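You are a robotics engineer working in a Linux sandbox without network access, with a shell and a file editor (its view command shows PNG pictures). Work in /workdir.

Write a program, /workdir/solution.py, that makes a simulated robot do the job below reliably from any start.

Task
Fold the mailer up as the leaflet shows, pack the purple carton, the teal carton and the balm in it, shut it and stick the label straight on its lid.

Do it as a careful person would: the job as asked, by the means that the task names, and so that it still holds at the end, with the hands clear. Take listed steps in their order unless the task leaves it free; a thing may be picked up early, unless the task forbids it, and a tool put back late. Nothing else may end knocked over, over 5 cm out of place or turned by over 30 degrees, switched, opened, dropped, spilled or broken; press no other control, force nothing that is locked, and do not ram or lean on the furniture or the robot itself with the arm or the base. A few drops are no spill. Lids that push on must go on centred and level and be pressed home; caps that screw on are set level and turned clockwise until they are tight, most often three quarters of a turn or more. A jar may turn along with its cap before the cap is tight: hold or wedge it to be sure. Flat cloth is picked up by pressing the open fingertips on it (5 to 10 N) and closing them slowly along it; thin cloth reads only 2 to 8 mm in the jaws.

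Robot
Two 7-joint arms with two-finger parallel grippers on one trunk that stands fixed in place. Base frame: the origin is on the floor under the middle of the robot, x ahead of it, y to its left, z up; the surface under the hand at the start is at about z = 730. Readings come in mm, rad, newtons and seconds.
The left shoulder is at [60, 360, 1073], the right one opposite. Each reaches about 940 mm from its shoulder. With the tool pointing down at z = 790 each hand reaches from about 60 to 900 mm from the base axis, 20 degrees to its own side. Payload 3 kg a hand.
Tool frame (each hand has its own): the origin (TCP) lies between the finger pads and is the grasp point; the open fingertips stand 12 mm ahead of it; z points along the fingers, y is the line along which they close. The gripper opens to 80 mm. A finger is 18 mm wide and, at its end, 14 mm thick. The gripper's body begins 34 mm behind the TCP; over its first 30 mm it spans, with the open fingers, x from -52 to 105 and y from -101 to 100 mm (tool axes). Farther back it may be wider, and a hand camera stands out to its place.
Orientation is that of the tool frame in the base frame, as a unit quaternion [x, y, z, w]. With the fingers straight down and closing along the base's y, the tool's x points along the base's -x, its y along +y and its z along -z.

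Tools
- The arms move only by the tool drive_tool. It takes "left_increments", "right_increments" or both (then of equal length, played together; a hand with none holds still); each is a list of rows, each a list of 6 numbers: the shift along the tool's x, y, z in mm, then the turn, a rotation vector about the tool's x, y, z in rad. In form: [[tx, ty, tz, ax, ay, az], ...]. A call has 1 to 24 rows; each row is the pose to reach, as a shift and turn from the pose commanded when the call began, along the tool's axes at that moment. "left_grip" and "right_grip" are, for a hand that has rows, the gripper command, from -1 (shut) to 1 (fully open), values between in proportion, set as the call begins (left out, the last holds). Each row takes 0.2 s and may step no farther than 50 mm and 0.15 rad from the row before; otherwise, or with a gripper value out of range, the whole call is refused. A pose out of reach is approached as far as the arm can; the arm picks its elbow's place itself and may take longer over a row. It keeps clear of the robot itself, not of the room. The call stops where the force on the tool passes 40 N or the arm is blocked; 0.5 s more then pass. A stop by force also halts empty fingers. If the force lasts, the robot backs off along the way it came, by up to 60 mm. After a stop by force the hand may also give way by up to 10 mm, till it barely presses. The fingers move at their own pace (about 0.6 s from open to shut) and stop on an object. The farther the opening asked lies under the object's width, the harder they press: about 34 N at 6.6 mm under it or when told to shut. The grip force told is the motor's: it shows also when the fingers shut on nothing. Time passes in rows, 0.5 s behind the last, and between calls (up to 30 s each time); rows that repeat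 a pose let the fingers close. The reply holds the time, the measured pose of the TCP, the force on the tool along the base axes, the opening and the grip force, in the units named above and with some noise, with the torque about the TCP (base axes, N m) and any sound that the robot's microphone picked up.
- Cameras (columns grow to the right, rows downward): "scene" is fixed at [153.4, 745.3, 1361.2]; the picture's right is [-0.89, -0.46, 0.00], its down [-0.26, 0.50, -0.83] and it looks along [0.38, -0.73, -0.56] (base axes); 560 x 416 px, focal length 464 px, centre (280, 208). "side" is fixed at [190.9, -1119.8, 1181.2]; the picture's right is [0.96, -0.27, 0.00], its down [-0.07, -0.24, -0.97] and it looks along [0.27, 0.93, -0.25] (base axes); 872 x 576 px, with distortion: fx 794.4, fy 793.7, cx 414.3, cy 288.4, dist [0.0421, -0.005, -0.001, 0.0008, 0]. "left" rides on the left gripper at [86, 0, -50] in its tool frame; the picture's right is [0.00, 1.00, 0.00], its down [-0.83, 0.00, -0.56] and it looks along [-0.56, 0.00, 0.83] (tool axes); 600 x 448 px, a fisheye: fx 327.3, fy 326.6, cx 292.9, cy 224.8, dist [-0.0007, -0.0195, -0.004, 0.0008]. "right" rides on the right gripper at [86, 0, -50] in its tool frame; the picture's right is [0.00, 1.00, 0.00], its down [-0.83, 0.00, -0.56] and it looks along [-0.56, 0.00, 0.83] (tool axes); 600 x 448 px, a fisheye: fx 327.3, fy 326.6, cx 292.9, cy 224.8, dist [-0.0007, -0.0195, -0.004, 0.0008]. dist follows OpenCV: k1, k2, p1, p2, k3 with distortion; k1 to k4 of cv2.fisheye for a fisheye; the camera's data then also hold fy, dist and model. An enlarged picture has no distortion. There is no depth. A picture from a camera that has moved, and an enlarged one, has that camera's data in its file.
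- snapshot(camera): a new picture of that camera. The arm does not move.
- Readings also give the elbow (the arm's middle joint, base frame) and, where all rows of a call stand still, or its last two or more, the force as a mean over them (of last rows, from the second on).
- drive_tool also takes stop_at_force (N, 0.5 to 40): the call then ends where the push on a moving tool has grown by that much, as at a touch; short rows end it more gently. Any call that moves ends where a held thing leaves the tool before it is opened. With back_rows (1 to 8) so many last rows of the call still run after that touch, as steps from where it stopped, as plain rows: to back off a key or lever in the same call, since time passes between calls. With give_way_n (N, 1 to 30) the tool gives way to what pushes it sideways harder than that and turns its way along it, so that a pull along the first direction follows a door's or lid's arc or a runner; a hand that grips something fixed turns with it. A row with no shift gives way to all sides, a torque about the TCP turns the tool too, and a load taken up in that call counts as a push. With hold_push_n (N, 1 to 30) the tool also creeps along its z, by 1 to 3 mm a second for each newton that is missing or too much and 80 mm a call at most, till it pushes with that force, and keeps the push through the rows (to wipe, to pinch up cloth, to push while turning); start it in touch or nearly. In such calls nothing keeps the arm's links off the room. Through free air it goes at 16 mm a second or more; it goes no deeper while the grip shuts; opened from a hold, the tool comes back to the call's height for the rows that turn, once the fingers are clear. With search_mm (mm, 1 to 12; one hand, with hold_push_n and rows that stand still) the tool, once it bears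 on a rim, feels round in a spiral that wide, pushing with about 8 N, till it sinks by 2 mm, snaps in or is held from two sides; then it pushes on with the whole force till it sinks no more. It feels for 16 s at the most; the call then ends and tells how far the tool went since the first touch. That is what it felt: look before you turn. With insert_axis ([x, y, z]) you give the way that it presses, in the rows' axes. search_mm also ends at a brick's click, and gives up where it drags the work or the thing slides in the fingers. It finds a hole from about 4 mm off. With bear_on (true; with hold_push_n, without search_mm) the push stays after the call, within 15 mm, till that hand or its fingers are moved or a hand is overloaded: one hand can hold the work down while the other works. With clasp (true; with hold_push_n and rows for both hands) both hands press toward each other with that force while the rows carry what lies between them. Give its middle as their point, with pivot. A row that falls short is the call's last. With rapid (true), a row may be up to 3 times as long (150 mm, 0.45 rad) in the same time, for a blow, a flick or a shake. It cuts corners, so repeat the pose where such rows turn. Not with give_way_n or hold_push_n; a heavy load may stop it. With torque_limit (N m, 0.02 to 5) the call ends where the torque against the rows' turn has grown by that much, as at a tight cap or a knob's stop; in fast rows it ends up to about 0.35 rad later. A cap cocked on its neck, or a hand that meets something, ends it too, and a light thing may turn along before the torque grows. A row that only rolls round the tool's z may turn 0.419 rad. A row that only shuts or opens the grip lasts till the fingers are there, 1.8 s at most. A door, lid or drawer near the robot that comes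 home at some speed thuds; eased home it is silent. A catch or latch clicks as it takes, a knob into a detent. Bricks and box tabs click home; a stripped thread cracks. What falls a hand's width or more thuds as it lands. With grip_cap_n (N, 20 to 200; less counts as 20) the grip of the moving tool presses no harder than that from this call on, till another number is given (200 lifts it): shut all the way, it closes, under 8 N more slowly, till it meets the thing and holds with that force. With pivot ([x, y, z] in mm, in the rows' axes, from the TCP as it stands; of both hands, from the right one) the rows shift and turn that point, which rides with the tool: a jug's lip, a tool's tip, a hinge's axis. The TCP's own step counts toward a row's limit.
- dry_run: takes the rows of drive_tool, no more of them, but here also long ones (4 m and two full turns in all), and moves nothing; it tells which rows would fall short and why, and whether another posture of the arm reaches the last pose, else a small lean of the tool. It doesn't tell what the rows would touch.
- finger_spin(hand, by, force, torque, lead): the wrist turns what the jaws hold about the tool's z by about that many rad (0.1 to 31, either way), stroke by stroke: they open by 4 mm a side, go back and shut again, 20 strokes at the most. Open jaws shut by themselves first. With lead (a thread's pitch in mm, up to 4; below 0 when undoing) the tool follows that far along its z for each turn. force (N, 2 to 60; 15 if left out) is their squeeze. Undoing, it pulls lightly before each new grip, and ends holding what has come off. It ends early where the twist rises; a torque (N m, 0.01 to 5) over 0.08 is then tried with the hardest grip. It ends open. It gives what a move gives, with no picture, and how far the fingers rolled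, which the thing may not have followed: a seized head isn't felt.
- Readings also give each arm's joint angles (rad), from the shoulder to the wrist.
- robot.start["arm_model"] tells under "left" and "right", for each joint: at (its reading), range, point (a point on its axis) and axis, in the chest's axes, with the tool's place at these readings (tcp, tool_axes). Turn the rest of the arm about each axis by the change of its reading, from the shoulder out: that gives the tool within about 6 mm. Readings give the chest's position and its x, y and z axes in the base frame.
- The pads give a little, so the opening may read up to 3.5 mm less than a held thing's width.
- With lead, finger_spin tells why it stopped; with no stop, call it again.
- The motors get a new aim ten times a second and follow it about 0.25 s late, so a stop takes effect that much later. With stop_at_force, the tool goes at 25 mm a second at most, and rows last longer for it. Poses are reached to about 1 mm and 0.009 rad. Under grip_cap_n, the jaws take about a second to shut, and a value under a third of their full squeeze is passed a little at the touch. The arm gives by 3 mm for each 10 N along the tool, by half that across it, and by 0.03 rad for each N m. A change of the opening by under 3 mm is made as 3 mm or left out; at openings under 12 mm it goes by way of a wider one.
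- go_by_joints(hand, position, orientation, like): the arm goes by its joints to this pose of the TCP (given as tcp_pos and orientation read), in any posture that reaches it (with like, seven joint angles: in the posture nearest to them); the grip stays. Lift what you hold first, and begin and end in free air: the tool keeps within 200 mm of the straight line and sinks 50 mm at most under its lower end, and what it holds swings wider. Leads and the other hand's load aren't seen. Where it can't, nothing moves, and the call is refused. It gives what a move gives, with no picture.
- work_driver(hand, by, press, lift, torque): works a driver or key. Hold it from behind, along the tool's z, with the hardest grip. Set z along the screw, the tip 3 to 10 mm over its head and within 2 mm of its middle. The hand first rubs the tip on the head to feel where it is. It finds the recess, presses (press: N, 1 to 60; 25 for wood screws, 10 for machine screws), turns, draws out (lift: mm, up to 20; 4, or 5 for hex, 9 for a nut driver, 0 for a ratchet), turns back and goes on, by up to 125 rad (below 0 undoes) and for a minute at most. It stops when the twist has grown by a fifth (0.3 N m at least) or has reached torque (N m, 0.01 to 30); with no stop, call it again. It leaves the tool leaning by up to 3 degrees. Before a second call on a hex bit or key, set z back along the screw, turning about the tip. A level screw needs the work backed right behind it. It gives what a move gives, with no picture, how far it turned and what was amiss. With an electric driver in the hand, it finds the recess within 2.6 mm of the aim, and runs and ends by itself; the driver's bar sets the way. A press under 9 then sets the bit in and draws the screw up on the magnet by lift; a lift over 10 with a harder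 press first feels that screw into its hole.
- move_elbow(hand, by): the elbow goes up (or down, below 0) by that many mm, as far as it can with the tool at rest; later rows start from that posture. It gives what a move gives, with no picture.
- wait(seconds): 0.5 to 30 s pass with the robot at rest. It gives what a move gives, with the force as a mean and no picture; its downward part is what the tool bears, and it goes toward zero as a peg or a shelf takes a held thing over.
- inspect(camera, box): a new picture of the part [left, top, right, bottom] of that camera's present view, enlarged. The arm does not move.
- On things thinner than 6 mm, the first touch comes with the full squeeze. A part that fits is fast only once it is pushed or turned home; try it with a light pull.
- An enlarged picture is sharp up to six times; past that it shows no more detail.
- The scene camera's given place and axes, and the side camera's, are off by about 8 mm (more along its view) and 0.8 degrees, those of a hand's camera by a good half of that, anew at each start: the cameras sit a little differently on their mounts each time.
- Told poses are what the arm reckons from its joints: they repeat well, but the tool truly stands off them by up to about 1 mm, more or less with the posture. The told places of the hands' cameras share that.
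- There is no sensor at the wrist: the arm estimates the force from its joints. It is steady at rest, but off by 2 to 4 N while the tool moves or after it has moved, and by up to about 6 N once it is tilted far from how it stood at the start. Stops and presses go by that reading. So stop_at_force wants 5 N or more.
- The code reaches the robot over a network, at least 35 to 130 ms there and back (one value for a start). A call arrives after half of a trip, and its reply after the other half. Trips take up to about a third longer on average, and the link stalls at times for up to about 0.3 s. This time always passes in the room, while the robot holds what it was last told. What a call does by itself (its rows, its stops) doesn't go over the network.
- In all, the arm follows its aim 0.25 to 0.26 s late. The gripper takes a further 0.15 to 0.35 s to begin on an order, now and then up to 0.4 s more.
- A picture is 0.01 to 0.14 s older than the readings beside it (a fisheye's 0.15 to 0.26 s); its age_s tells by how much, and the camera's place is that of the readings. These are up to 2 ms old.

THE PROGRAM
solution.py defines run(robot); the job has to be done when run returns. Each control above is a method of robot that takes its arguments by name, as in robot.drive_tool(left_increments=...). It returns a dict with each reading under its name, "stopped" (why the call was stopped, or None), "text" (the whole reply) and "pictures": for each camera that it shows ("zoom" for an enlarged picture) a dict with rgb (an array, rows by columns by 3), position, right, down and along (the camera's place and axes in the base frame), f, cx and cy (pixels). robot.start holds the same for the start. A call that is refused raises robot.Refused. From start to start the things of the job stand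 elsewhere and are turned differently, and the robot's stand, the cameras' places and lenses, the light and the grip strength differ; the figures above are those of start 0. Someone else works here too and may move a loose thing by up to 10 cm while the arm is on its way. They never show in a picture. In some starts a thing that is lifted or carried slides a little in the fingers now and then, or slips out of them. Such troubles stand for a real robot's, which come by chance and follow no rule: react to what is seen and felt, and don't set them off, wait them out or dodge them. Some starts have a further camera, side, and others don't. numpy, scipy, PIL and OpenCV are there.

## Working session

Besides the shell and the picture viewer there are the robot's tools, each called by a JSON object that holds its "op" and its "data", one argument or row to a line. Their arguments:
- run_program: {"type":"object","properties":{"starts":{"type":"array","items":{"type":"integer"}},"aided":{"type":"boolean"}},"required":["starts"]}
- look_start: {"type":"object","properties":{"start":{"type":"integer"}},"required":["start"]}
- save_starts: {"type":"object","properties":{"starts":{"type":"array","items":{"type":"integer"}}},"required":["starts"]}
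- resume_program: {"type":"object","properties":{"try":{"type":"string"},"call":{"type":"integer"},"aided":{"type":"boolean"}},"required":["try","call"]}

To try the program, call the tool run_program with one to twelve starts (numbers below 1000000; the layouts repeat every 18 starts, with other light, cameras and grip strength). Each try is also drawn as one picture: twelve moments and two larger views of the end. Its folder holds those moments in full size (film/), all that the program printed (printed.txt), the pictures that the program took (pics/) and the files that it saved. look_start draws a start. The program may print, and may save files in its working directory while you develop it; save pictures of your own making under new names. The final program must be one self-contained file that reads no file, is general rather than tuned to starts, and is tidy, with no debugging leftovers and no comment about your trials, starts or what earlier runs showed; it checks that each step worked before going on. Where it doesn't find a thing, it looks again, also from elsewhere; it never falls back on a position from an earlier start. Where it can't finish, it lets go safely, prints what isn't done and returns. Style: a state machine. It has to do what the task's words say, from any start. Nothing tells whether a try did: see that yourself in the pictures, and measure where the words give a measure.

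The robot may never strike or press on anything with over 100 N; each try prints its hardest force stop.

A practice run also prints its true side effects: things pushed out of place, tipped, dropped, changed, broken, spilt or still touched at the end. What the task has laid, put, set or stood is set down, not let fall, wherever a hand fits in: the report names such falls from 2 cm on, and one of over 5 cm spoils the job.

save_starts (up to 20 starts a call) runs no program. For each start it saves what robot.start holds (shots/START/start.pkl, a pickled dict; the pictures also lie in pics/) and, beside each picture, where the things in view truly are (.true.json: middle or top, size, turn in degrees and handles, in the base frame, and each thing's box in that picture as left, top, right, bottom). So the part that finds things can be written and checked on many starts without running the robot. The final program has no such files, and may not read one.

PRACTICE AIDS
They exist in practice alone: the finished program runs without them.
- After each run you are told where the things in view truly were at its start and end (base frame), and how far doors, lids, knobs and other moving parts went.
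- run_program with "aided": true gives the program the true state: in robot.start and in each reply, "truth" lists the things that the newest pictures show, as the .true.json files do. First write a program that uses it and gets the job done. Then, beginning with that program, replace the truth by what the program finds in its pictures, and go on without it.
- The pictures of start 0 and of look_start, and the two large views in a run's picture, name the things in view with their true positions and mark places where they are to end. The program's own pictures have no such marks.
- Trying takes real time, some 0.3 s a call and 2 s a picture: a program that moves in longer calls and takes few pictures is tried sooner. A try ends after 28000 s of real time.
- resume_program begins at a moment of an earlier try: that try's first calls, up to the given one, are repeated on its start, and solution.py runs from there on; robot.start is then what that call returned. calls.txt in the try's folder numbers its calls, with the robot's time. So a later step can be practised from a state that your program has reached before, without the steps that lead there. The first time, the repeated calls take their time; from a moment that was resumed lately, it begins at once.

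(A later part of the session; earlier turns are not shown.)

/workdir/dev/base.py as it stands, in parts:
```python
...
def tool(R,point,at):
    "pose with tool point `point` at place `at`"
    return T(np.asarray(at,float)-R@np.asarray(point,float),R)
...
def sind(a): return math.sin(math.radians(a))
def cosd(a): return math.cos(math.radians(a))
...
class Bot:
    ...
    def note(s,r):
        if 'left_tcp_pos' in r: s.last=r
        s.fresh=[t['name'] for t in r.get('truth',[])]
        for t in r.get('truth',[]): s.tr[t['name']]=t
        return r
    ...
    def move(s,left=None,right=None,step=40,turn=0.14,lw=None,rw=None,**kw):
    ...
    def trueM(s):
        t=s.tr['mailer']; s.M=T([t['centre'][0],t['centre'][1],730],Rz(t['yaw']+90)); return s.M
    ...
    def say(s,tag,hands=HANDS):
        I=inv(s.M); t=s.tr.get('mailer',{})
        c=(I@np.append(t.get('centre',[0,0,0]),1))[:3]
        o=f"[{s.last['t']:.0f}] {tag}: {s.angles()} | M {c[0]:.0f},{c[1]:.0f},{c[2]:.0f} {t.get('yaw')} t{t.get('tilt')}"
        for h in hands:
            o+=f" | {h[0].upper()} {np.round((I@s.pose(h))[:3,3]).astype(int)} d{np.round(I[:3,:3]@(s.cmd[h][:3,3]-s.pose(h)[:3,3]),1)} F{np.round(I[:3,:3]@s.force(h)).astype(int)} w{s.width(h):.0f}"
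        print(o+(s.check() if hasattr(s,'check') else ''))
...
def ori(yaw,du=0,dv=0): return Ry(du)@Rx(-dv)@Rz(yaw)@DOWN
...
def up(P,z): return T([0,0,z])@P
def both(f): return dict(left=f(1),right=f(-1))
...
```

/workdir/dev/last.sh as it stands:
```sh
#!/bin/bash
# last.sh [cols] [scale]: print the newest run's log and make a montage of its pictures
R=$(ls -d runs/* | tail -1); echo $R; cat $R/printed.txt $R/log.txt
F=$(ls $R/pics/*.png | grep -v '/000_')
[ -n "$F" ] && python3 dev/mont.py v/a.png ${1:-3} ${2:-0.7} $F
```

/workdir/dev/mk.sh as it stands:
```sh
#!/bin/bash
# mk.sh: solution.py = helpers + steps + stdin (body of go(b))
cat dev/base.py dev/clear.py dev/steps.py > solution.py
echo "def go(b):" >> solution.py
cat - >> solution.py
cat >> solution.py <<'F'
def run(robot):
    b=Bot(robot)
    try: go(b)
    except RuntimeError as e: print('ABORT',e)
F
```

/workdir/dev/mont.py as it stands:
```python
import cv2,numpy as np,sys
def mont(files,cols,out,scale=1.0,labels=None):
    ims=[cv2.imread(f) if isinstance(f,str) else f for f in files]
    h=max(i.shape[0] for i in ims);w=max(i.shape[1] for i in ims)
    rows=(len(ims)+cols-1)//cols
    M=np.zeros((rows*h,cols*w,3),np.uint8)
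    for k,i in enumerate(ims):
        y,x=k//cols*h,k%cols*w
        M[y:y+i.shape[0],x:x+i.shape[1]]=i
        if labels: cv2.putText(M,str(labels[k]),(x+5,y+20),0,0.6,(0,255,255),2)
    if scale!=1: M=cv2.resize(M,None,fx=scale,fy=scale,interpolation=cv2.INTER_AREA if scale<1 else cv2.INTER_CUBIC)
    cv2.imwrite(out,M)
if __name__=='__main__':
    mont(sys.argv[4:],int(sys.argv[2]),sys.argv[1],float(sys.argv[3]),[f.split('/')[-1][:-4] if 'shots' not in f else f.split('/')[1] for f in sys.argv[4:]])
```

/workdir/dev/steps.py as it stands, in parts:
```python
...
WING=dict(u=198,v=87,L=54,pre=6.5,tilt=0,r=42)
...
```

```bash
cd /workdir; cat runs/027_start0/calls.txt | tr '\n' ';'; dev/mk.sh <<'E'
    M=b.trueM(); F=WING
    def P(s,a,r,dz=12,lean=0):
        return M@tool(ori(-90*s,0,s*lean),[-9,0,12],[F['u'],s*(F['v']+r*cosd(a)+1.5*sind(a)),max(1,1.5+r*sind(a)-1.5*cosd(a)-dz)])
    L=F['L']
    b.move(**both(lambda s:[up(P(s,0,L+6),60),P(s,0,L+6)]),lw=0,rw=0); b.say('ready')
    b.move(**both(lambda s:[P(s,a,L-p) for a,p in ((5,1),(15,2),(30,2),(45,1),(60,0),(75,0),(90,0))]),step=8); b.say('90')
    for hold in (0,3,8,20,30,60):
        for k in range(0,hold,30): b.note(b.r.wait(seconds=min(30,hold-k)))
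        b.move(**both(lambda s:[P(s,a,L) for a in (75,60,45,35)]),step=15); b.say(f'after {hold}')
        if hold in (20,60): b.note(b.r.wait(seconds=15)); b.say('  rested')
        b.move(**both(lambda s:[P(s,a,L) for a in (45,60,75,90)]),step=15)
    b.move(**both(lambda s:[P(s,a,L) for a in (75,60,45,35)]),step=15); b.say('end')
E
```

```text
1 3.4 s drive_tool;2 4.8 s drive_tool;3 6.1 s drive_tool;4 10.1 s drive_tool;5 11.3 s drive_tool;6 12.1 s drive_tool;7 13.2 s drive_tool;8 14.6 s drive_tool;9 16.0 s drive_tool;10 17.3 s drive_tool;11 21.2 s drive_tool;12 23.0 s drive_tool;13 25.2 s drive_tool;14 26.8 s drive_tool;15 28.3 s drive_tool;16 29.8 s drive_tool;17 32.0 s drive_tool;18 34.5 s drive_tool;19 38.1 s drive_tool;20 41.1 s drive_tool;21 43.3 s drive_tool;22 53.8 s wait;23 55.6 s drive_tool;24 56.4 s drive_tool;25 58.5 s drive_tool;26 61.5 s drive_tool;27 63.6 s drive_tool;28 65.5 s drive_tool;29 66.4 s drive_tool;30 69.7 s drive_tool;31 70.9 s drive_tool;32 71.7 s drive_tool;33 73.3 s drive_tool;34 74.8 s drive_tool;35 77.2 s drive_tool;36 79.6 s drive_tool;
```

{"op": "resume_program", "data": {
  "try": "027_start0",
  "call": 18,
  "aided": true
}}

```text
start 0: the program ran to its end; ended at 215 s after 23 calls; force stops 0; side effects: none; picture: runs/028_start0/film.png
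truly, at the start (base frame, mm): mailer middle [529.0, 147.0, 731.0], turned -106.0 degrees; purple carton middle [774.0, -134.0, 749.0], turned -12.0 degrees; mailer inside top [533.0, 146.0, 733.0], turned -106.0 degrees; teal carton middle [760.0, -189.0, 749.0], turned -15.0 degrees; balm middle [746.0, -244.0, 747.0], turned -18.0 degrees; label middle [410.0, -187.0, 805.0], turned -76.0 degrees; label feeder middle [447.0, -178.0, 767.0], turned -76.0 degrees; swatch stick middle [624.0, -368.0, 748.0], turned 89.0 degrees; swatch stick middle [658.0, -368.0, 748.0], turned 90.0 degrees; mailer front wall middle [440.0, 173.0, 731.0], turned to 0.0 degrees (shut 90.0, open 0.0); swatch stick middle [691.0, -368.0, 748.0], turned 91.0 degrees; mailer back wall middle [618.0, 121.0, 731.0], turned to -0.0 degrees (shut 90.0, open 0.0); mailer left outer wall middle [565.0, 272.0, 731.0], turned to 0.0 degrees (shut 90.0, open 0.0); mailer right outer wall middle [492.0, 23.0, 731.0], turned to 0.0 degrees (shut 90.0, open 0.0); mailer left front ear middle [475.0, 291.0, 731.0], turned to -0.0 degrees (shut 90.0, open 0.0); mailer right front ear middle [406.0, 56.0, 731.0], turned to -0.0 degrees (shut 90.0, open 0.0)
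truly, at the end (base frame, mm): mailer middle [450.0, 168.0, 732.0], turned -92.0 degrees; purple carton middle [774.0, -134.0, 749.0], turned -12.0 degrees; mailer inside top [454.0, 167.0, 733.0], turned -92.0 degrees; teal carton middle [760.0, -189.0, 749.0], turned -15.0 degrees; balm middle [746.0, -244.0, 747.0], turned -18.0 degrees; label middle [410.0, -187.0, 805.0], turned -76.0 degrees; mailer left lid wing middle [638.0, 263.0, 750.0], turned to 52.1 degrees (shut 90.0, open 0.0); mailer right lid wing middle [632.0, 61.0, 750.0], turned to 52.1 degrees (shut 90.0, open 0.0); mailer left back ear middle [545.0, 287.0, 736.0], turned to 9.6 degrees (shut 90.0, open 0.0); mailer right back ear middle [537.0, 43.0, 736.0], turned to 10.4 degrees (shut 90.0, open 0.0); mailer lid middle [634.0, 162.0, 732.0], turned to 0.0 degrees (shut 90.0, open 0.0); mailer tuck flap middle [722.0, 159.0, 732.0], turned to 0.0 degrees (shut 90.0, open 0.0); mailer back wall middle [543.0, 165.0, 732.0], turned to -0.0 degrees (shut 90.0, open 0.0); pink towel middle [608.0, 485.0, 753.0], its own corners [[664.0, 573.0, 733.0], [552.0, 499.0, 732.0], [489.0, 439.0, 733.0], [775.0, 494.0, 733.0]], 30% lying open; mailer left outer wall middle [454.0, 298.0, 732.0], turned to 0.1 degrees (shut 90.0, open 0.0); mailer left wall top middle [455.0, 332.0, 732.0], turned to 0.1 degrees (shut 90.0, open 0.0)
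truly, parts that move: mailer front wall turns from 90 (shut) to 0 (open) degrees: 0 at the start, 0 to 0 on the way, 0 at the end; mailer back wall turns from 90 (shut) to 0 (open) degrees: -0 at the start, -0 to 0.1 on the way, -0 at the end; mailer left outer wall turns from 90 (shut) to 0 (open) degrees: 0 at the start, 0 to 0.2 on the way, 0.1 at the end; mailer right outer wall turns from 90 (shut) to 0 (open) degrees: 0 at the start, 0 to 0.2 on the way, 0.2 at the end; mailer left front ear turns from 90 (shut) to 0 (open) degrees: -0 at the start, -0 to -0 on the way, 0 at the end; mailer right front ear turns from 90 (shut) to 0 (open) degrees: -0 at the start, -0 to -0 on the way, 0 at the end; mailer left wall top turns from 90 (shut) to 0 (open) degrees: 0 at the start, 0 to 0.1 on the way, 0.1 at the end; mailer right wall top turns from 90 (shut) to 0 (open) degrees: 0 at the start, 0 to 0.1 on the way, 0.1 at the end
```

```bash
cd /workdir; dev/last.sh 2>/dev/null | cut -c1-90
```

```text
runs/028_start0
[38] ready: LBE=10 LLW=9 RBE=10 RLW=9 | M 0,0,2 -90.0 t0 | L [199 156  14] d[-1.2 0.5 -0.5
[41] 90: LBE=10 LLW=90 RBE=10 RLW=90 | M 0,-1,2 -90.0 t0 | L [199  96  56] d[-0.6 1.1 -0.5
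[42] after 0: LBE=10 LLW=44 RBE=10 RLW=44 | M 0,0,2 -90.0 t0 | L [199 140  31] d[-0.8 1.0 
[49] after 3: LBE=10 LLW=50 RBE=10 RLW=50 | M 0,1,2 -90.0 t0 | L [199 140  32] d[-0.6 0.6 
[60] after 8: LBE=10 LLW=52 RBE=10 RLW=52 | M 0,2,2 -91.0 t0 | L [198 140  32] d[-0.3 0.8 
[83] after 20: LBE=10 LLW=52 RBE=10 RLW=52 | M 1,2,2 -91.0 t0 | L [198 141  32] d[-0.4 0.5
[99]   rested: LBE=10 LLW=52 RBE=10 RLW=52 | M 1,2,2 -91.0 t0 | L [198 140  32] d[-0.5 0.6
[132] after 30: LBE=10 LLW=52 RBE=10 RLW=52 | M 1,4,2 -91.0 t0 | L [198 140  32] d[-0.5 1.
[196] after 60: LBE=10 LLW=52 RBE=10 RLW=52 | M 1,5,2 -91.0 t0 | L [199 141  31] d[-1.0 0.
[212]   rested: LBE=10 LLW=52 RBE=10 RLW=52 | M 1,5,2 -91.0 t0 | L [199 141  31] d[-0.8 0.
[215] end: LBE=10 LLW=52 RBE=10 RLW=52 | M 1,7,2 -92.0 t0 | L [199 140  32] d[-0.9 0.8 -0.
```

```bash
cd /workdir; python3 dev/mont.py v/a.png 3 0.75 shots/1/pics/000_side.png shots/5/pics/000_side.png shots/6/pics/000_side.png shots/7/pics/000_scene.png shots/6/pics/000_scene.png shots/1/pics/000_left.png
```

```text
(no output)
```

View /workdir/v/a.png

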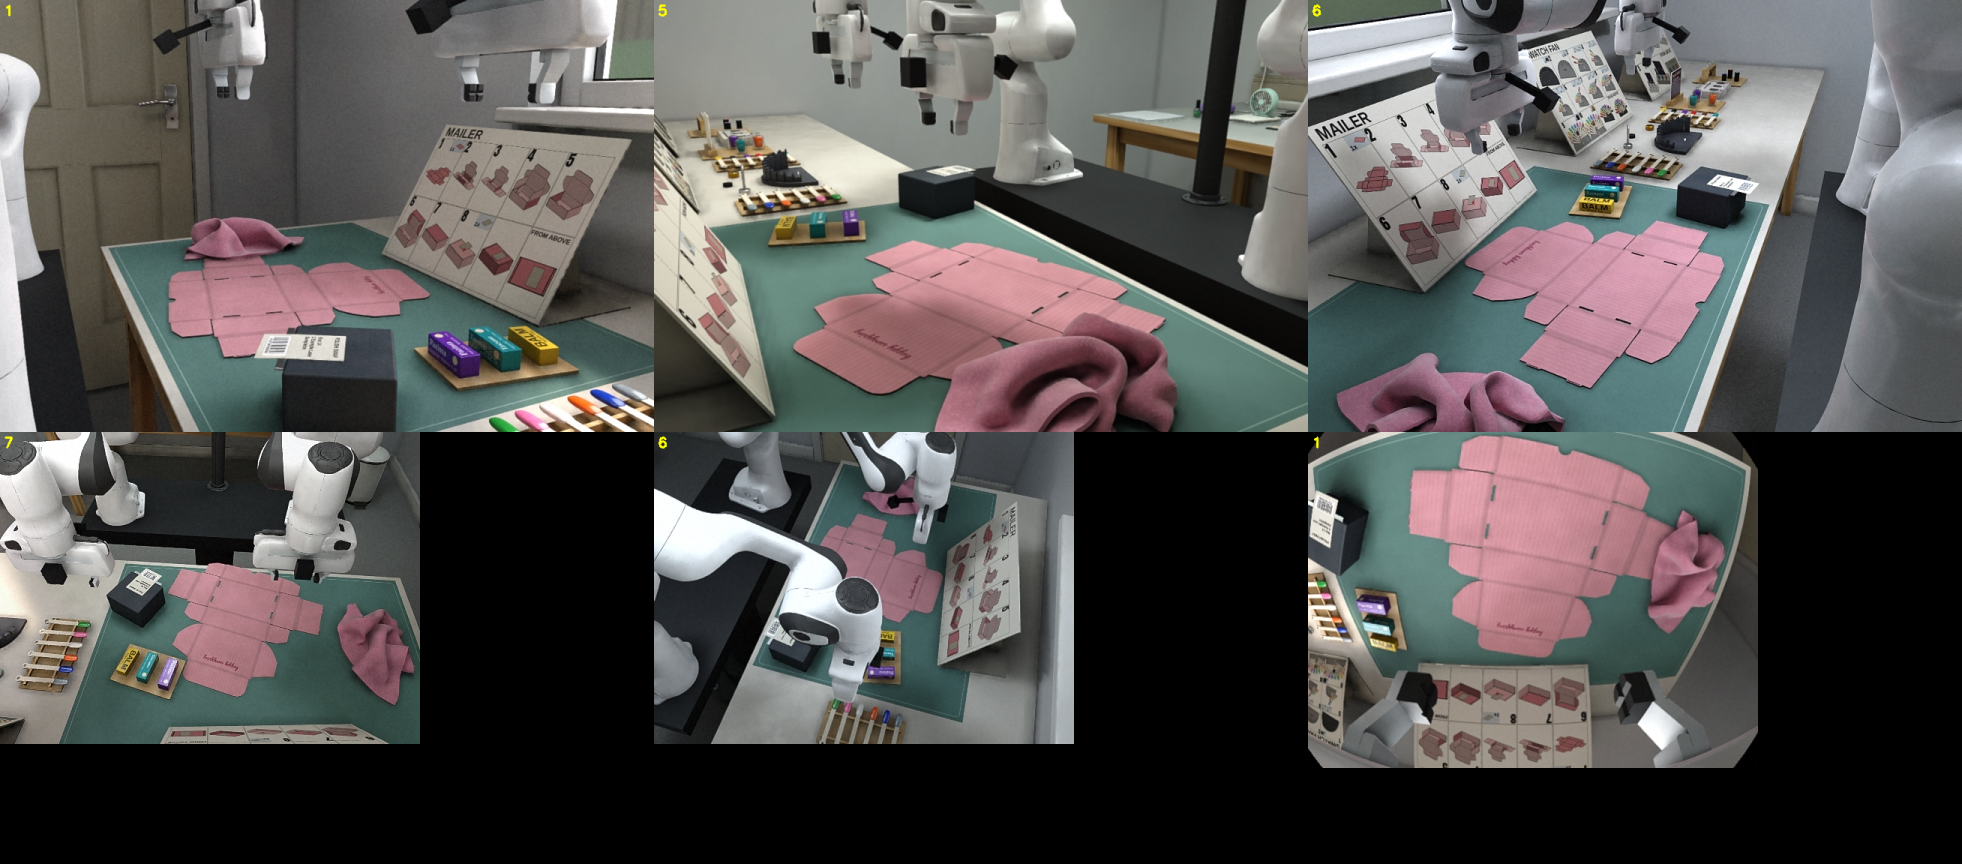

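```bash
cd /workdir; ls; ls dev; cat dev/base.py; cat dev/steps.py; cat dev/mk.sh dev/last.sh
```

```text
dev
pics
runs
shots
solution.py
start0
v
base.py
cam.py
clear.py
last.sh
mk.sh
mont.py
steps.py
tops.py
import numpy as np, cv2, math, time
np.set_printoptions(suppress=True,linewidth=200,formatter={'float_kind':lambda x:'%.1f'%x})
from scipy.spatial.transform import Rotation as Rot

DOWN=np.diag([-1.,1,-1])
def Rz(d): return Rot.from_euler('z',d,degrees=True).as_matrix()
def Ry(d): return Rot.from_euler('y',d,degrees=True).as_matrix()
def Rx(d): return Rot.from_euler('x',d,degrees=True).as_matrix()
def T(p=(0,0,0),R=None):
    m=np.eye(4); m[:3,3]=p
    if R is not None: m[:3,:3]=R
    return m
def tool(R,point,at):
    "pose with tool point `point` at place `at`"
    return T(np.asarray(at,float)-R@np.asarray(point,float),R)
inv=np.linalg.inv
def sind(a): return math.sin(math.radians(a))
def cosd(a): return math.cos(math.radians(a))
def grip(w): return float(np.clip(w/40-1,-1,1))
HANDS=('left','right')
KNOWN=['t','chest position','chest axes']+[h+x for h in HANDS for x in ('_tcp_pos','_orientation','_ft_force','_wrist_torque','_gripper_width','_gripper_force','_joint angles','_elbow'," joints allow a turn about the tool's z of")]
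def print(*a):
    open('log.txt','a').write(' '.join(str(x) for x in a)+'\n')
def between(A,B,t):
    rv=Rot.from_matrix(A[:3,:3].T@B[:3,:3]).as_rotvec()
    return T(A[:3,3]+(B[:3,3]-A[:3,3])*t,A[:3,:3]@Rot.from_rotvec(rv*t).as_matrix())
def apart(A,B):
    return np.linalg.norm(A[:3,3]-B[:3,3]),Rot.from_matrix(A[:3,:3].T@B[:3,:3]).magnitude()
class Bot:
    def __init__(s,robot):
        s.r=robot; s.last=robot.start
        s.cmd={h:s.pose(h) for h in HANDS}
        s.tr={}; s.note(robot.start); s.M=np.eye(4)
    def note(s,r):
        if 'left_tcp_pos' in r: s.last=r
        s.fresh=[t['name'] for t in r.get('truth',[])]
        for t in r.get('truth',[]): s.tr[t['name']]=t
        return r
    def pose(s,h): return T(s.last[h+'_tcp_pos'],Rot.from_quat(s.last[h+'_orientation']).as_matrix())
    def force(s,h): return np.array(s.last[h+'_ft_force'])
    def width(s,h): return s.last[h+'_gripper_width']
    def move(s,left=None,right=None,step=40,turn=0.14,lw=None,rw=None,**kw):
        paths={h:([p] if isinstance(p,np.ndarray) else list(p)) for h,p in zip(HANDS,(left,right)) if p is not None}
        n=max(len(p) for p in paths.values())
        for p in paths.values(): p+= [p[-1]]*(n-len(p))
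        rows={h:[] for h in paths}; prev={h:s.cmd[h] for h in paths}
        for k in range(n):
            m=1
            for h in paths:
                d,a=apart(prev[h],paths[h][k]); m=max(m,math.ceil(d/step),math.ceil(a/turn))
            for h in paths:
                rows[h]+=[between(prev[h],paths[h][k],j/m) for j in range(1,m+1)]; prev[h]=paths[h][k]
        N=len(next(iter(rows.values())))
        for i in range(0,N,24):
            a=dict(kw)
            for h in rows:
                I=inv(s.cmd[h])
                a[h+'_increments']=[[float(x) for x in list((I@P)[:3,3])+list(Rot.from_matrix((I@P)[:3,:3]).as_rotvec())] for P in rows[h][i:i+24]]
            if lw is not None: a['left_grip']=grip(lw)
            if rw is not None: a['right_grip']=grip(rw)
            s.note(s.r.drive_tool(**a))
            for h in rows: s.cmd[h]=rows[h][i:i+24][-1]
            for line in s.last['text'].split('\n'):
                if line.split(':')[0] not in KNOWN and 'stops so far' not in line and 'ruth' not in line and 'mean force' not in line: print('  TEXT',line[:200])
            if 'out of reach' in s.last['text']:
                for h in rows:
                    if apart(s.cmd[h],s.pose(h))[0]>12: s.cmd[h]=s.pose(h)
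                raise RuntimeError('reach')
            if s.last['stopped']:
                for h in (HANDS if 'force on the tool passed' in s.last['text'] else rows): s.cmd[h]=s.pose(h)
                break
        return s.last
    def go(s,h,P,w=None,**kw):
        return s.move(**{h:P,h[0]+'w':w},**kw)
    def setw(s,h,w,**kw): return s.go(h,[s.cmd[h]],w,**kw)
    def settle(s,h,P,n=2,tol=0.3):
        s.go(h,P)
        for _ in range(n):
            Q=s.pose(h); d,a=apart(P,Q)
            if d<tol and a<0.003: break
            s.go(h,P@inv(Q)@s.cmd[h])
        s.cmd[h]=P.copy()
    # practice only
    def trueM(s):
        t=s.tr['mailer']; s.M=T([t['centre'][0],t['centre'][1],730],Rz(t['yaw']+90)); return s.M
    def angles(s):
        return ' '.join('%s=%.0f'%(''.join(w[0] for w in n.split()[1:]).upper(),s.tr[n]['now']) for n in sorted(s.fresh) if abs(s.tr[n].get('now',0))>1.5)
    def say(s,tag,hands=HANDS):
        I=inv(s.M); t=s.tr.get('mailer',{})
        c=(I@np.append(t.get('centre',[0,0,0]),1))[:3]
        o=f"[{s.last['t']:.0f}] {tag}: {s.angles()} | M {c[0]:.0f},{c[1]:.0f},{c[2]:.0f} {t.get('yaw')} t{t.get('tilt')}"
        for h in hands:
            o+=f" | {h[0].upper()} {np.round((I@s.pose(h))[:3,3]).astype(int)} d{np.round(I[:3,:3]@(s.cmd[h][:3,3]-s.pose(h)[:3,3]),1)} F{np.round(I[:3,:3]@s.force(h)).astype(int)} w{s.width(h):.0f}"
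        print(o+(s.check() if hasattr(s,'check') else ''))
    def zoom(s,c,P,size=300):
        pic=s.r.start['pictures'].get(c) if c in('side','scene') and c in s.r.start.get('pictures',{}) else None
        if pic is None:
            if not hasattr(s,'fixed'): s.fixed={}
            if c not in s.fixed or c in HANDS: s.fixed[c]=s.r.snapshot(camera=c)['pictures'][c]
            pic=s.fixed[c]
        W=(s.M@np.append(P,1))[:3]
        uv=project(pic,W); r=size/2*pic['f']/np.linalg.norm(W-pic['position'])
        H,Wd=pic['rgb'].shape[:2]
        box=[max(0,uv[0]-r),max(0,uv[1]-r*.7),min(Wd-1,uv[0]+r),min(H-1,uv[1]+r*.7)]
        return s.note(s.r.inspect(camera=c,box=[int(x) for x in box]))
    def snap(s,c): return s.note(s.r.snapshot(camera=c))['pictures'][c]
def project(pic,P):
    P=np.asarray(P,float)-np.asarray(pic['position'])
    x,y,z=P@np.asarray(pic['right']),P@np.asarray(pic['down']),P@np.asarray(pic['along'])
    f=pic['f'];fy=pic.get('fy',f);m=pic.get('model')
    if m=='fisheye':
        r=np.hypot(x,y)+1e-9; t=np.arctan2(r,z); k=pic['dist']
        td=t*(1+k[0]*t**2+k[1]*t**4+k[2]*t**6+k[3]*t**8)
        td=np.where(t>1.35,9,td)
        a,b=x/r*td,y/r*td
    else:
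        z=np.maximum(z,1e-3)
        a,b=x/z,y/z
        if m:
            k1,k2,p1,p2,k3=pic['dist']; r2=a*a+b*b; s=1+k1*r2+k2*r2*r2+k3*r2**3
            a,b=a*s+2*p1*a*b+p2*(r2+2*a*a),b*s+p1*(r2+2*b*b)+2*p2*a*b
    return np.stack([f*a+pic['cx'],fy*b+pic['cy']],-1)

def ori(yaw,du=0,dv=0): return Ry(du)@Rx(-dv)@Rz(yaw)@DOWN
SIDE={1:'left',-1:'right'}
TIP=np.array([0,0,12.])
def press(b,h,P,depth=6):
    "P: pose at which the fingertips just touch the card"
    sh=np.array([60,360 if h=='left' else -360])-P[:2,3]; sh/=np.linalg.norm(sh)
    b.go(h,T([0,0,6])@P)
    b.go(h,[P,T([*(sh*depth*0.3),-depth])@P],step=3)
def up(P,z): return T([0,0,z])@P
def both(f): return dict(left=f(1),right=f(-1))
def drag(b,M2):
    M=b.trueM()
    def two(M,z): return dict(left=M@tool(ori(-90),TIP,[0,130,z]),right=M@tool(ori(90),TIP,[0,-130,z]))
    b.move(**two(M,100),lw=40,rw=40)
    b.move(**two(M,10))
    b.move(**two(M,-1),step=3)
    b.move(**two(M2,-1),step=8,turn=0.03); b.say('dragged')
    b.move(**two(M2,100)); M=b.trueM(); print(M[:3,3],b.tr['mailer']['yaw'])
def mark(b,name): print(f'--- {name} done at t={b.last["t"]:.1f}')
EAR=dict(u=85,v=95,L=57,pre=4.5,tilt=-8,r=44)
WING=dict(u=198,v=87,L=54,pre=6.5,tilt=0,r=42)
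def raise_pair(b,F):
    M=b.trueM(); w=60
    def L(s,a,pre): return M@tool(ori(0,0,s*4),[0,s*w/2,12],[F['u'],s*(F['v']+(F['L']-pre)*cosd(a)+1.5*sind(a)),(F['L']-pre)*sind(a)+0.5])
    b.move(**both(lambda s:[up(L(s,0,-6),45),up(L(s,0,-6),6)]),lw=w,rw=w)
    b.move(**both(lambda s:[L(s,0,-6),L(s,0,F['pre'])]),step=4); b.say('in')
    b.move(**both(lambda s:[L(s,a,F['pre']) for a in (8,16,24,31)]),step=5); b.say('s1')
    b.move(**both(lambda s:[L(s,20,1),L(s,12,-8),up(L(s,12,-8),35)]),step=12); b.say('s1 off')
def crease_pair(b,F,hold=0):
    M=b.M
    def P(s,a,r,dz=12,lean=0):
        return M@tool(ori(-90*s,F['tilt']*min(1,a/90),s*lean),[-9,0,12],[F['u'],s*(F['v']+r*cosd(a)+1.5*sind(a)),max(1,1.5+r*sind(a)-1.5*cosd(a)-dz)])
    L=F['L']
    b.move(**both(lambda s:[up(P(s,0,L+6),60),P(s,0,L+6)]),lw=0,rw=0); b.say('ready')
    b.move(**both(lambda s:[P(s,a,L-p) for a,p in ((5,1),(15,2),(30,2),(45,1),(60,0),(75,0))]+[P(s,90,L,L-F['r'])]),step=8); b.say('90')
    b.move(**both(lambda s:[P(s,a,F['r'],0,(a-90)*.2) for a in range(100,171,10)]),step=8); b.say('170')
    if hold: b.note(b.r.wait(seconds=hold)); b.say('held')
    b.move(**both(lambda s:[P(s,a,F['r'],0,(a-90)*.2) for a in range(160,79,-20)]),step=16); b.say('rel')
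    b.move(**both(lambda s:up(b.cmd[SIDE[s]],40)))
def front_wall(b):
    M=b.trueM()
    H=M@tool(ori(-90),TIP,[82,45,3])
    def P(a,lean):
        R=ori(180,-lean)
        if a<90-lean: # the wall's edge rides on the finger's side
            e=np.array([-61.5-62.5*cosd(a)-1.5*sind(a),-50,1.5+62.5*sind(a)-1.5*cosd(a)])
            return M@tool(R,[9,0,12-16],e)
        e=np.array([-61.5-46.5*cosd(a)-1.5*sind(a),-50,1.5+46.5*sind(a)-1.5*cosd(a)])
        n=np.array([-sind(a),0,-cosd(a)])
        dip=min(0,(R@np.array([-18,0,0.]))@n)
        return M@tool(R,[9,0,12],e-n*dip)
    S=T(M[:3,:3]@[-8,0,-18])@P(0,45)
    b.move(left=up(H,80),right=T(M[:3,:3]@[-25,0,90])@S,lw=80,rw=0)
    b.move(left=up(H,8),right=T(M[:3,:3]@[-25,0,0])@S); press(b,'left',H); b.say('hold')
    b.go('right',[S,P(0,45)],step=10); b.say('under')
    lean=lambda a:np.interp(a,[90,170],[45,33])
    for A in ((10,20,30,44,46),range(55,100,10),range(105,146,10),(155,165,171)):
        b.go('right',[P(a,lean(a)) for a in A],step=8); b.say(f'a={A[-1]}')
    b.go('right',[P(a,lean(a)) for a in range(160,69,-15)],step=14); b.say('rel')
    b.move(left=up(H,100),right=T(M[:3,:3]@[-30,0,80])@b.cmd['right']); b.say('up')
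#!/bin/bash
# mk.sh: solution.py = helpers + steps + stdin (body of go(b))
cat dev/base.py dev/clear.py dev/steps.py > solution.py
echo "def go(b):" >> solution.py
cat - >> solution.py
cat >> solution.py <<'F'
def run(robot):
    b=Bot(robot)
    try: go(b)
    except RuntimeError as e: print('ABORT',e)
F
#!/bin/bash
# last.sh [cols] [scale]: print the newest run's log and make a montage of its pictures
R=$(ls -d runs/* | tail -1); echo $R; cat $R/printed.txt $R/log.txt
F=$(ls $R/pics/*.png | grep -v '/000_')
[ -n "$F" ] && python3 dev/mont.py v/a.png ${1:-3} ${2:-0.7} $F
```

```bash
cd /workdir; cat dev/clear.py; ls runs 2>/dev/null | head -50; ls -d */ 
```

```text
# ---- practice only: clearance checks
def _panels():
    P={'base':(None,None,None,[(-61.5,-98.3),(61.5,-98.3),(61.5,98.3),(-61.5,98.3)])}
    rect=lambda a,b,c,d:[(a,c),(b,c),(b,d),(a,d)]
    P['front wall']=('base',(-61.5,0),(0,1),rect(-124,-61.5,-95,95))
    P['back wall']=('base',(61.5,0),(0,-1),rect(61.5,124,-95,95))
    P['lid']=('back wall',(124,0),(0,-1),rect(124,244,-87,87))
    P['tuck flap']=('lid',(244,0),(0,-1),[(244,-83),(285,-83),(300,-68),(300,68),(285,83),(244,83)])
    for s,n in((1,'left'),(-1,'right')):
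        m=lambda pts:[(u,s*v) for u,v in pts]
        for k,w in((-1,'front'),(1,'back')):
            P[f'{n} {w} ear']=(w+' wall',(0,s*95),(s,0),m([(k*64,95),(k*121,95),(k*119,130),(k*106,152),(k*64,152)]))
        P[n+' lid wing']=('lid',(0,s*87),(s,0),m([(127,87),(238,87),(219,141),(178,141),(146,120)]))
        P[n+' outer wall']=('base',(0,s*98.4),(s,0),m(rect(-63,63,98.4,161)))
        P[n+' wall top']=(n+' outer wall',(0,s*161),(s,0),m(rect(-60,60,161,168)))
        P[n+' inner wall']=(n+' wall top',(0,s*168),(s,0),m([(-60,168),(60,168),(56.5,229.5),(-56.5,229.5)]))
    return P
_P=_panels()
def _frames(ang):
    F={}
    for n,(par,pt,ax,_) in _P.items():
        if par is None: F[n]=np.eye(4); continue
        R=Rot.from_rotvec(np.radians(ang.get(n,0))*np.array([*ax,0.])).as_matrix()
        F[n]=F[par]@tool(R,[*pt,1.5],[*pt,1.5])
    return F
def _fill(poly,step=5):
    poly=np.array(poly,np.float32); lo,hi=poly.min(0),poly.max(0)
    pts=[(x,y) for x in np.arange(lo[0],hi[0],step*2) for y in np.arange(lo[1],hi[1],step*2) if cv2.pointPolygonTest(poly,(float(x),float(y)),False)>=0]
    for a,c in zip(poly,np.roll(poly,-1,0)):
        pts+=list(np.linspace(a,c,int(np.linalg.norm(a-c)/3)+2))
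    return np.c_[np.array(pts),np.full(len(pts),1.5),np.ones(len(pts))]
_PP={n:_fill(p[3]) for n,p in _P.items()}
def _boxes(w):
    B={'body':[(-21,21,-98,98,-46,-34),(-31,31,-102,102,-85,-46),(-31,31,-70,70,-100,-85)],'box':[(-52,-30,-20,20,-78,-42)],
       'cam':[(78,105,-16,16,-74,-46),(30,80,-10,10,-85,-58)],'wrist':[(-44,44,-30,30,-270,-100),(-30,30,-44,44,-270,-100)]}
    B['finger']=[(-10.5,10.5,*sorted((s*w/2,s*(w/2+y))),z0,z1) for s in(1,-1) for y,z0,z1 in((18,-14,-5.5),(25,-34,-14))]
    B['tip']=[(-9,9,*sorted((s*w/2,s*(w/2+13.2))),-5.5,12) for s in(1,-1)]
    return {k:np.array(v,float) for k,v in B.items()}
def _sd(pts,bx):
    c=(bx[:,0::2]+bx[:,1::2])/2; e=(bx[:,1::2]-bx[:,0::2])/2
    q=np.abs(pts[:,None,:3]-c)-e
    return (np.linalg.norm(np.maximum(q,0),axis=2)+np.minimum(q.max(2),0)).min()
def _edges(bx):
    o=[]
    for b in bx:
        for i in range(3):
            t=np.linspace(b[2*i],b[2*i+1],int((b[2*i+1]-b[2*i])/7)+2); j,k=(i+1)%3,(i+2)%3
            for a in b[2*j:2*j+2]:
                for c in b[2*k:2*k+2]:
                    p=np.ones((len(t),4)); p[:,i]=t; p[:,j]=a; p[:,k]=c; o.append(p)
    return np.vstack(o)
def hands_gap(A,wa,B,wb):
    if np.linalg.norm(A[:3,3]-B[:3,3])>480: return 999,''
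    best=(999,'')
    for X,wx,Y,wy,f in((A,wa,B,wb,0),(B,wb,A,wa,1)):
        by=_boxes(wy); al=np.vstack(list(by.values()))
        for n,bx in _boxes(wx).items():
            p=_edges(bx)@(inv(Y)@X).T; d=_sd(p,al)
            if d<best[0]: m=min(by,key=lambda k:_sd(p,by[k])); best=(d,f'{m}/{n}' if f else f'{n}/{m}')
    return best
def card_gaps(H,w,ang,limit=4):
    F=_frames(ang); o=[]
    for part,bx in _boxes(w).items():
        if part=='tip': continue
        z=(_edges(bx)@H.T)[:,2].min()
        if z<limit: o.append(f'{part}/table {z:.0f}')
        for n in _P:
            d=_sd(_PP[n]@(inv(H)@F[n]).T,bx)-1.5
            if d<limit: o.append(f'{part}/{n} {d:.0f}')
    return o
def _check(s):
    ang={n[7:]:t['now'] for n,t in s.tr.items() if 'now' in t and n.startswith('mailer ')}
    t=s.tr['mailer']; I=inv(T([t['centre'][0],t['centre'][1],730],Rz(t['yaw']+90)))
    o=[h[0].upper()+':'+x for h in HANDS if s.pose(h)[2,3]<1020 for x in card_gaps(I@s.pose(h),s.width(h),ang)]
    d,n=hands_gap(s.pose('left'),s.width('left'),s.pose('right'),s.width('right'))
    if d<15: o.append(f'HANDS {n} {d:.0f}')
    return ' !'+', '.join(o) if o else ''
Bot.check=_check
002_start0
003_start0
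004_start0
005_start0
006_start0
007_start0
008_start0
009_start0
010_start0
011_start0
012_start0
013_start0
014_start0
015_start0
016_start0
017_start0
018_start0
019_start0
020_start0
021_start0
022_start0
023_start0
024_start0
025_start0
026_start0
027_start0
028_start0
dev/
pics/
runs/
shots/
start0/
v/
```

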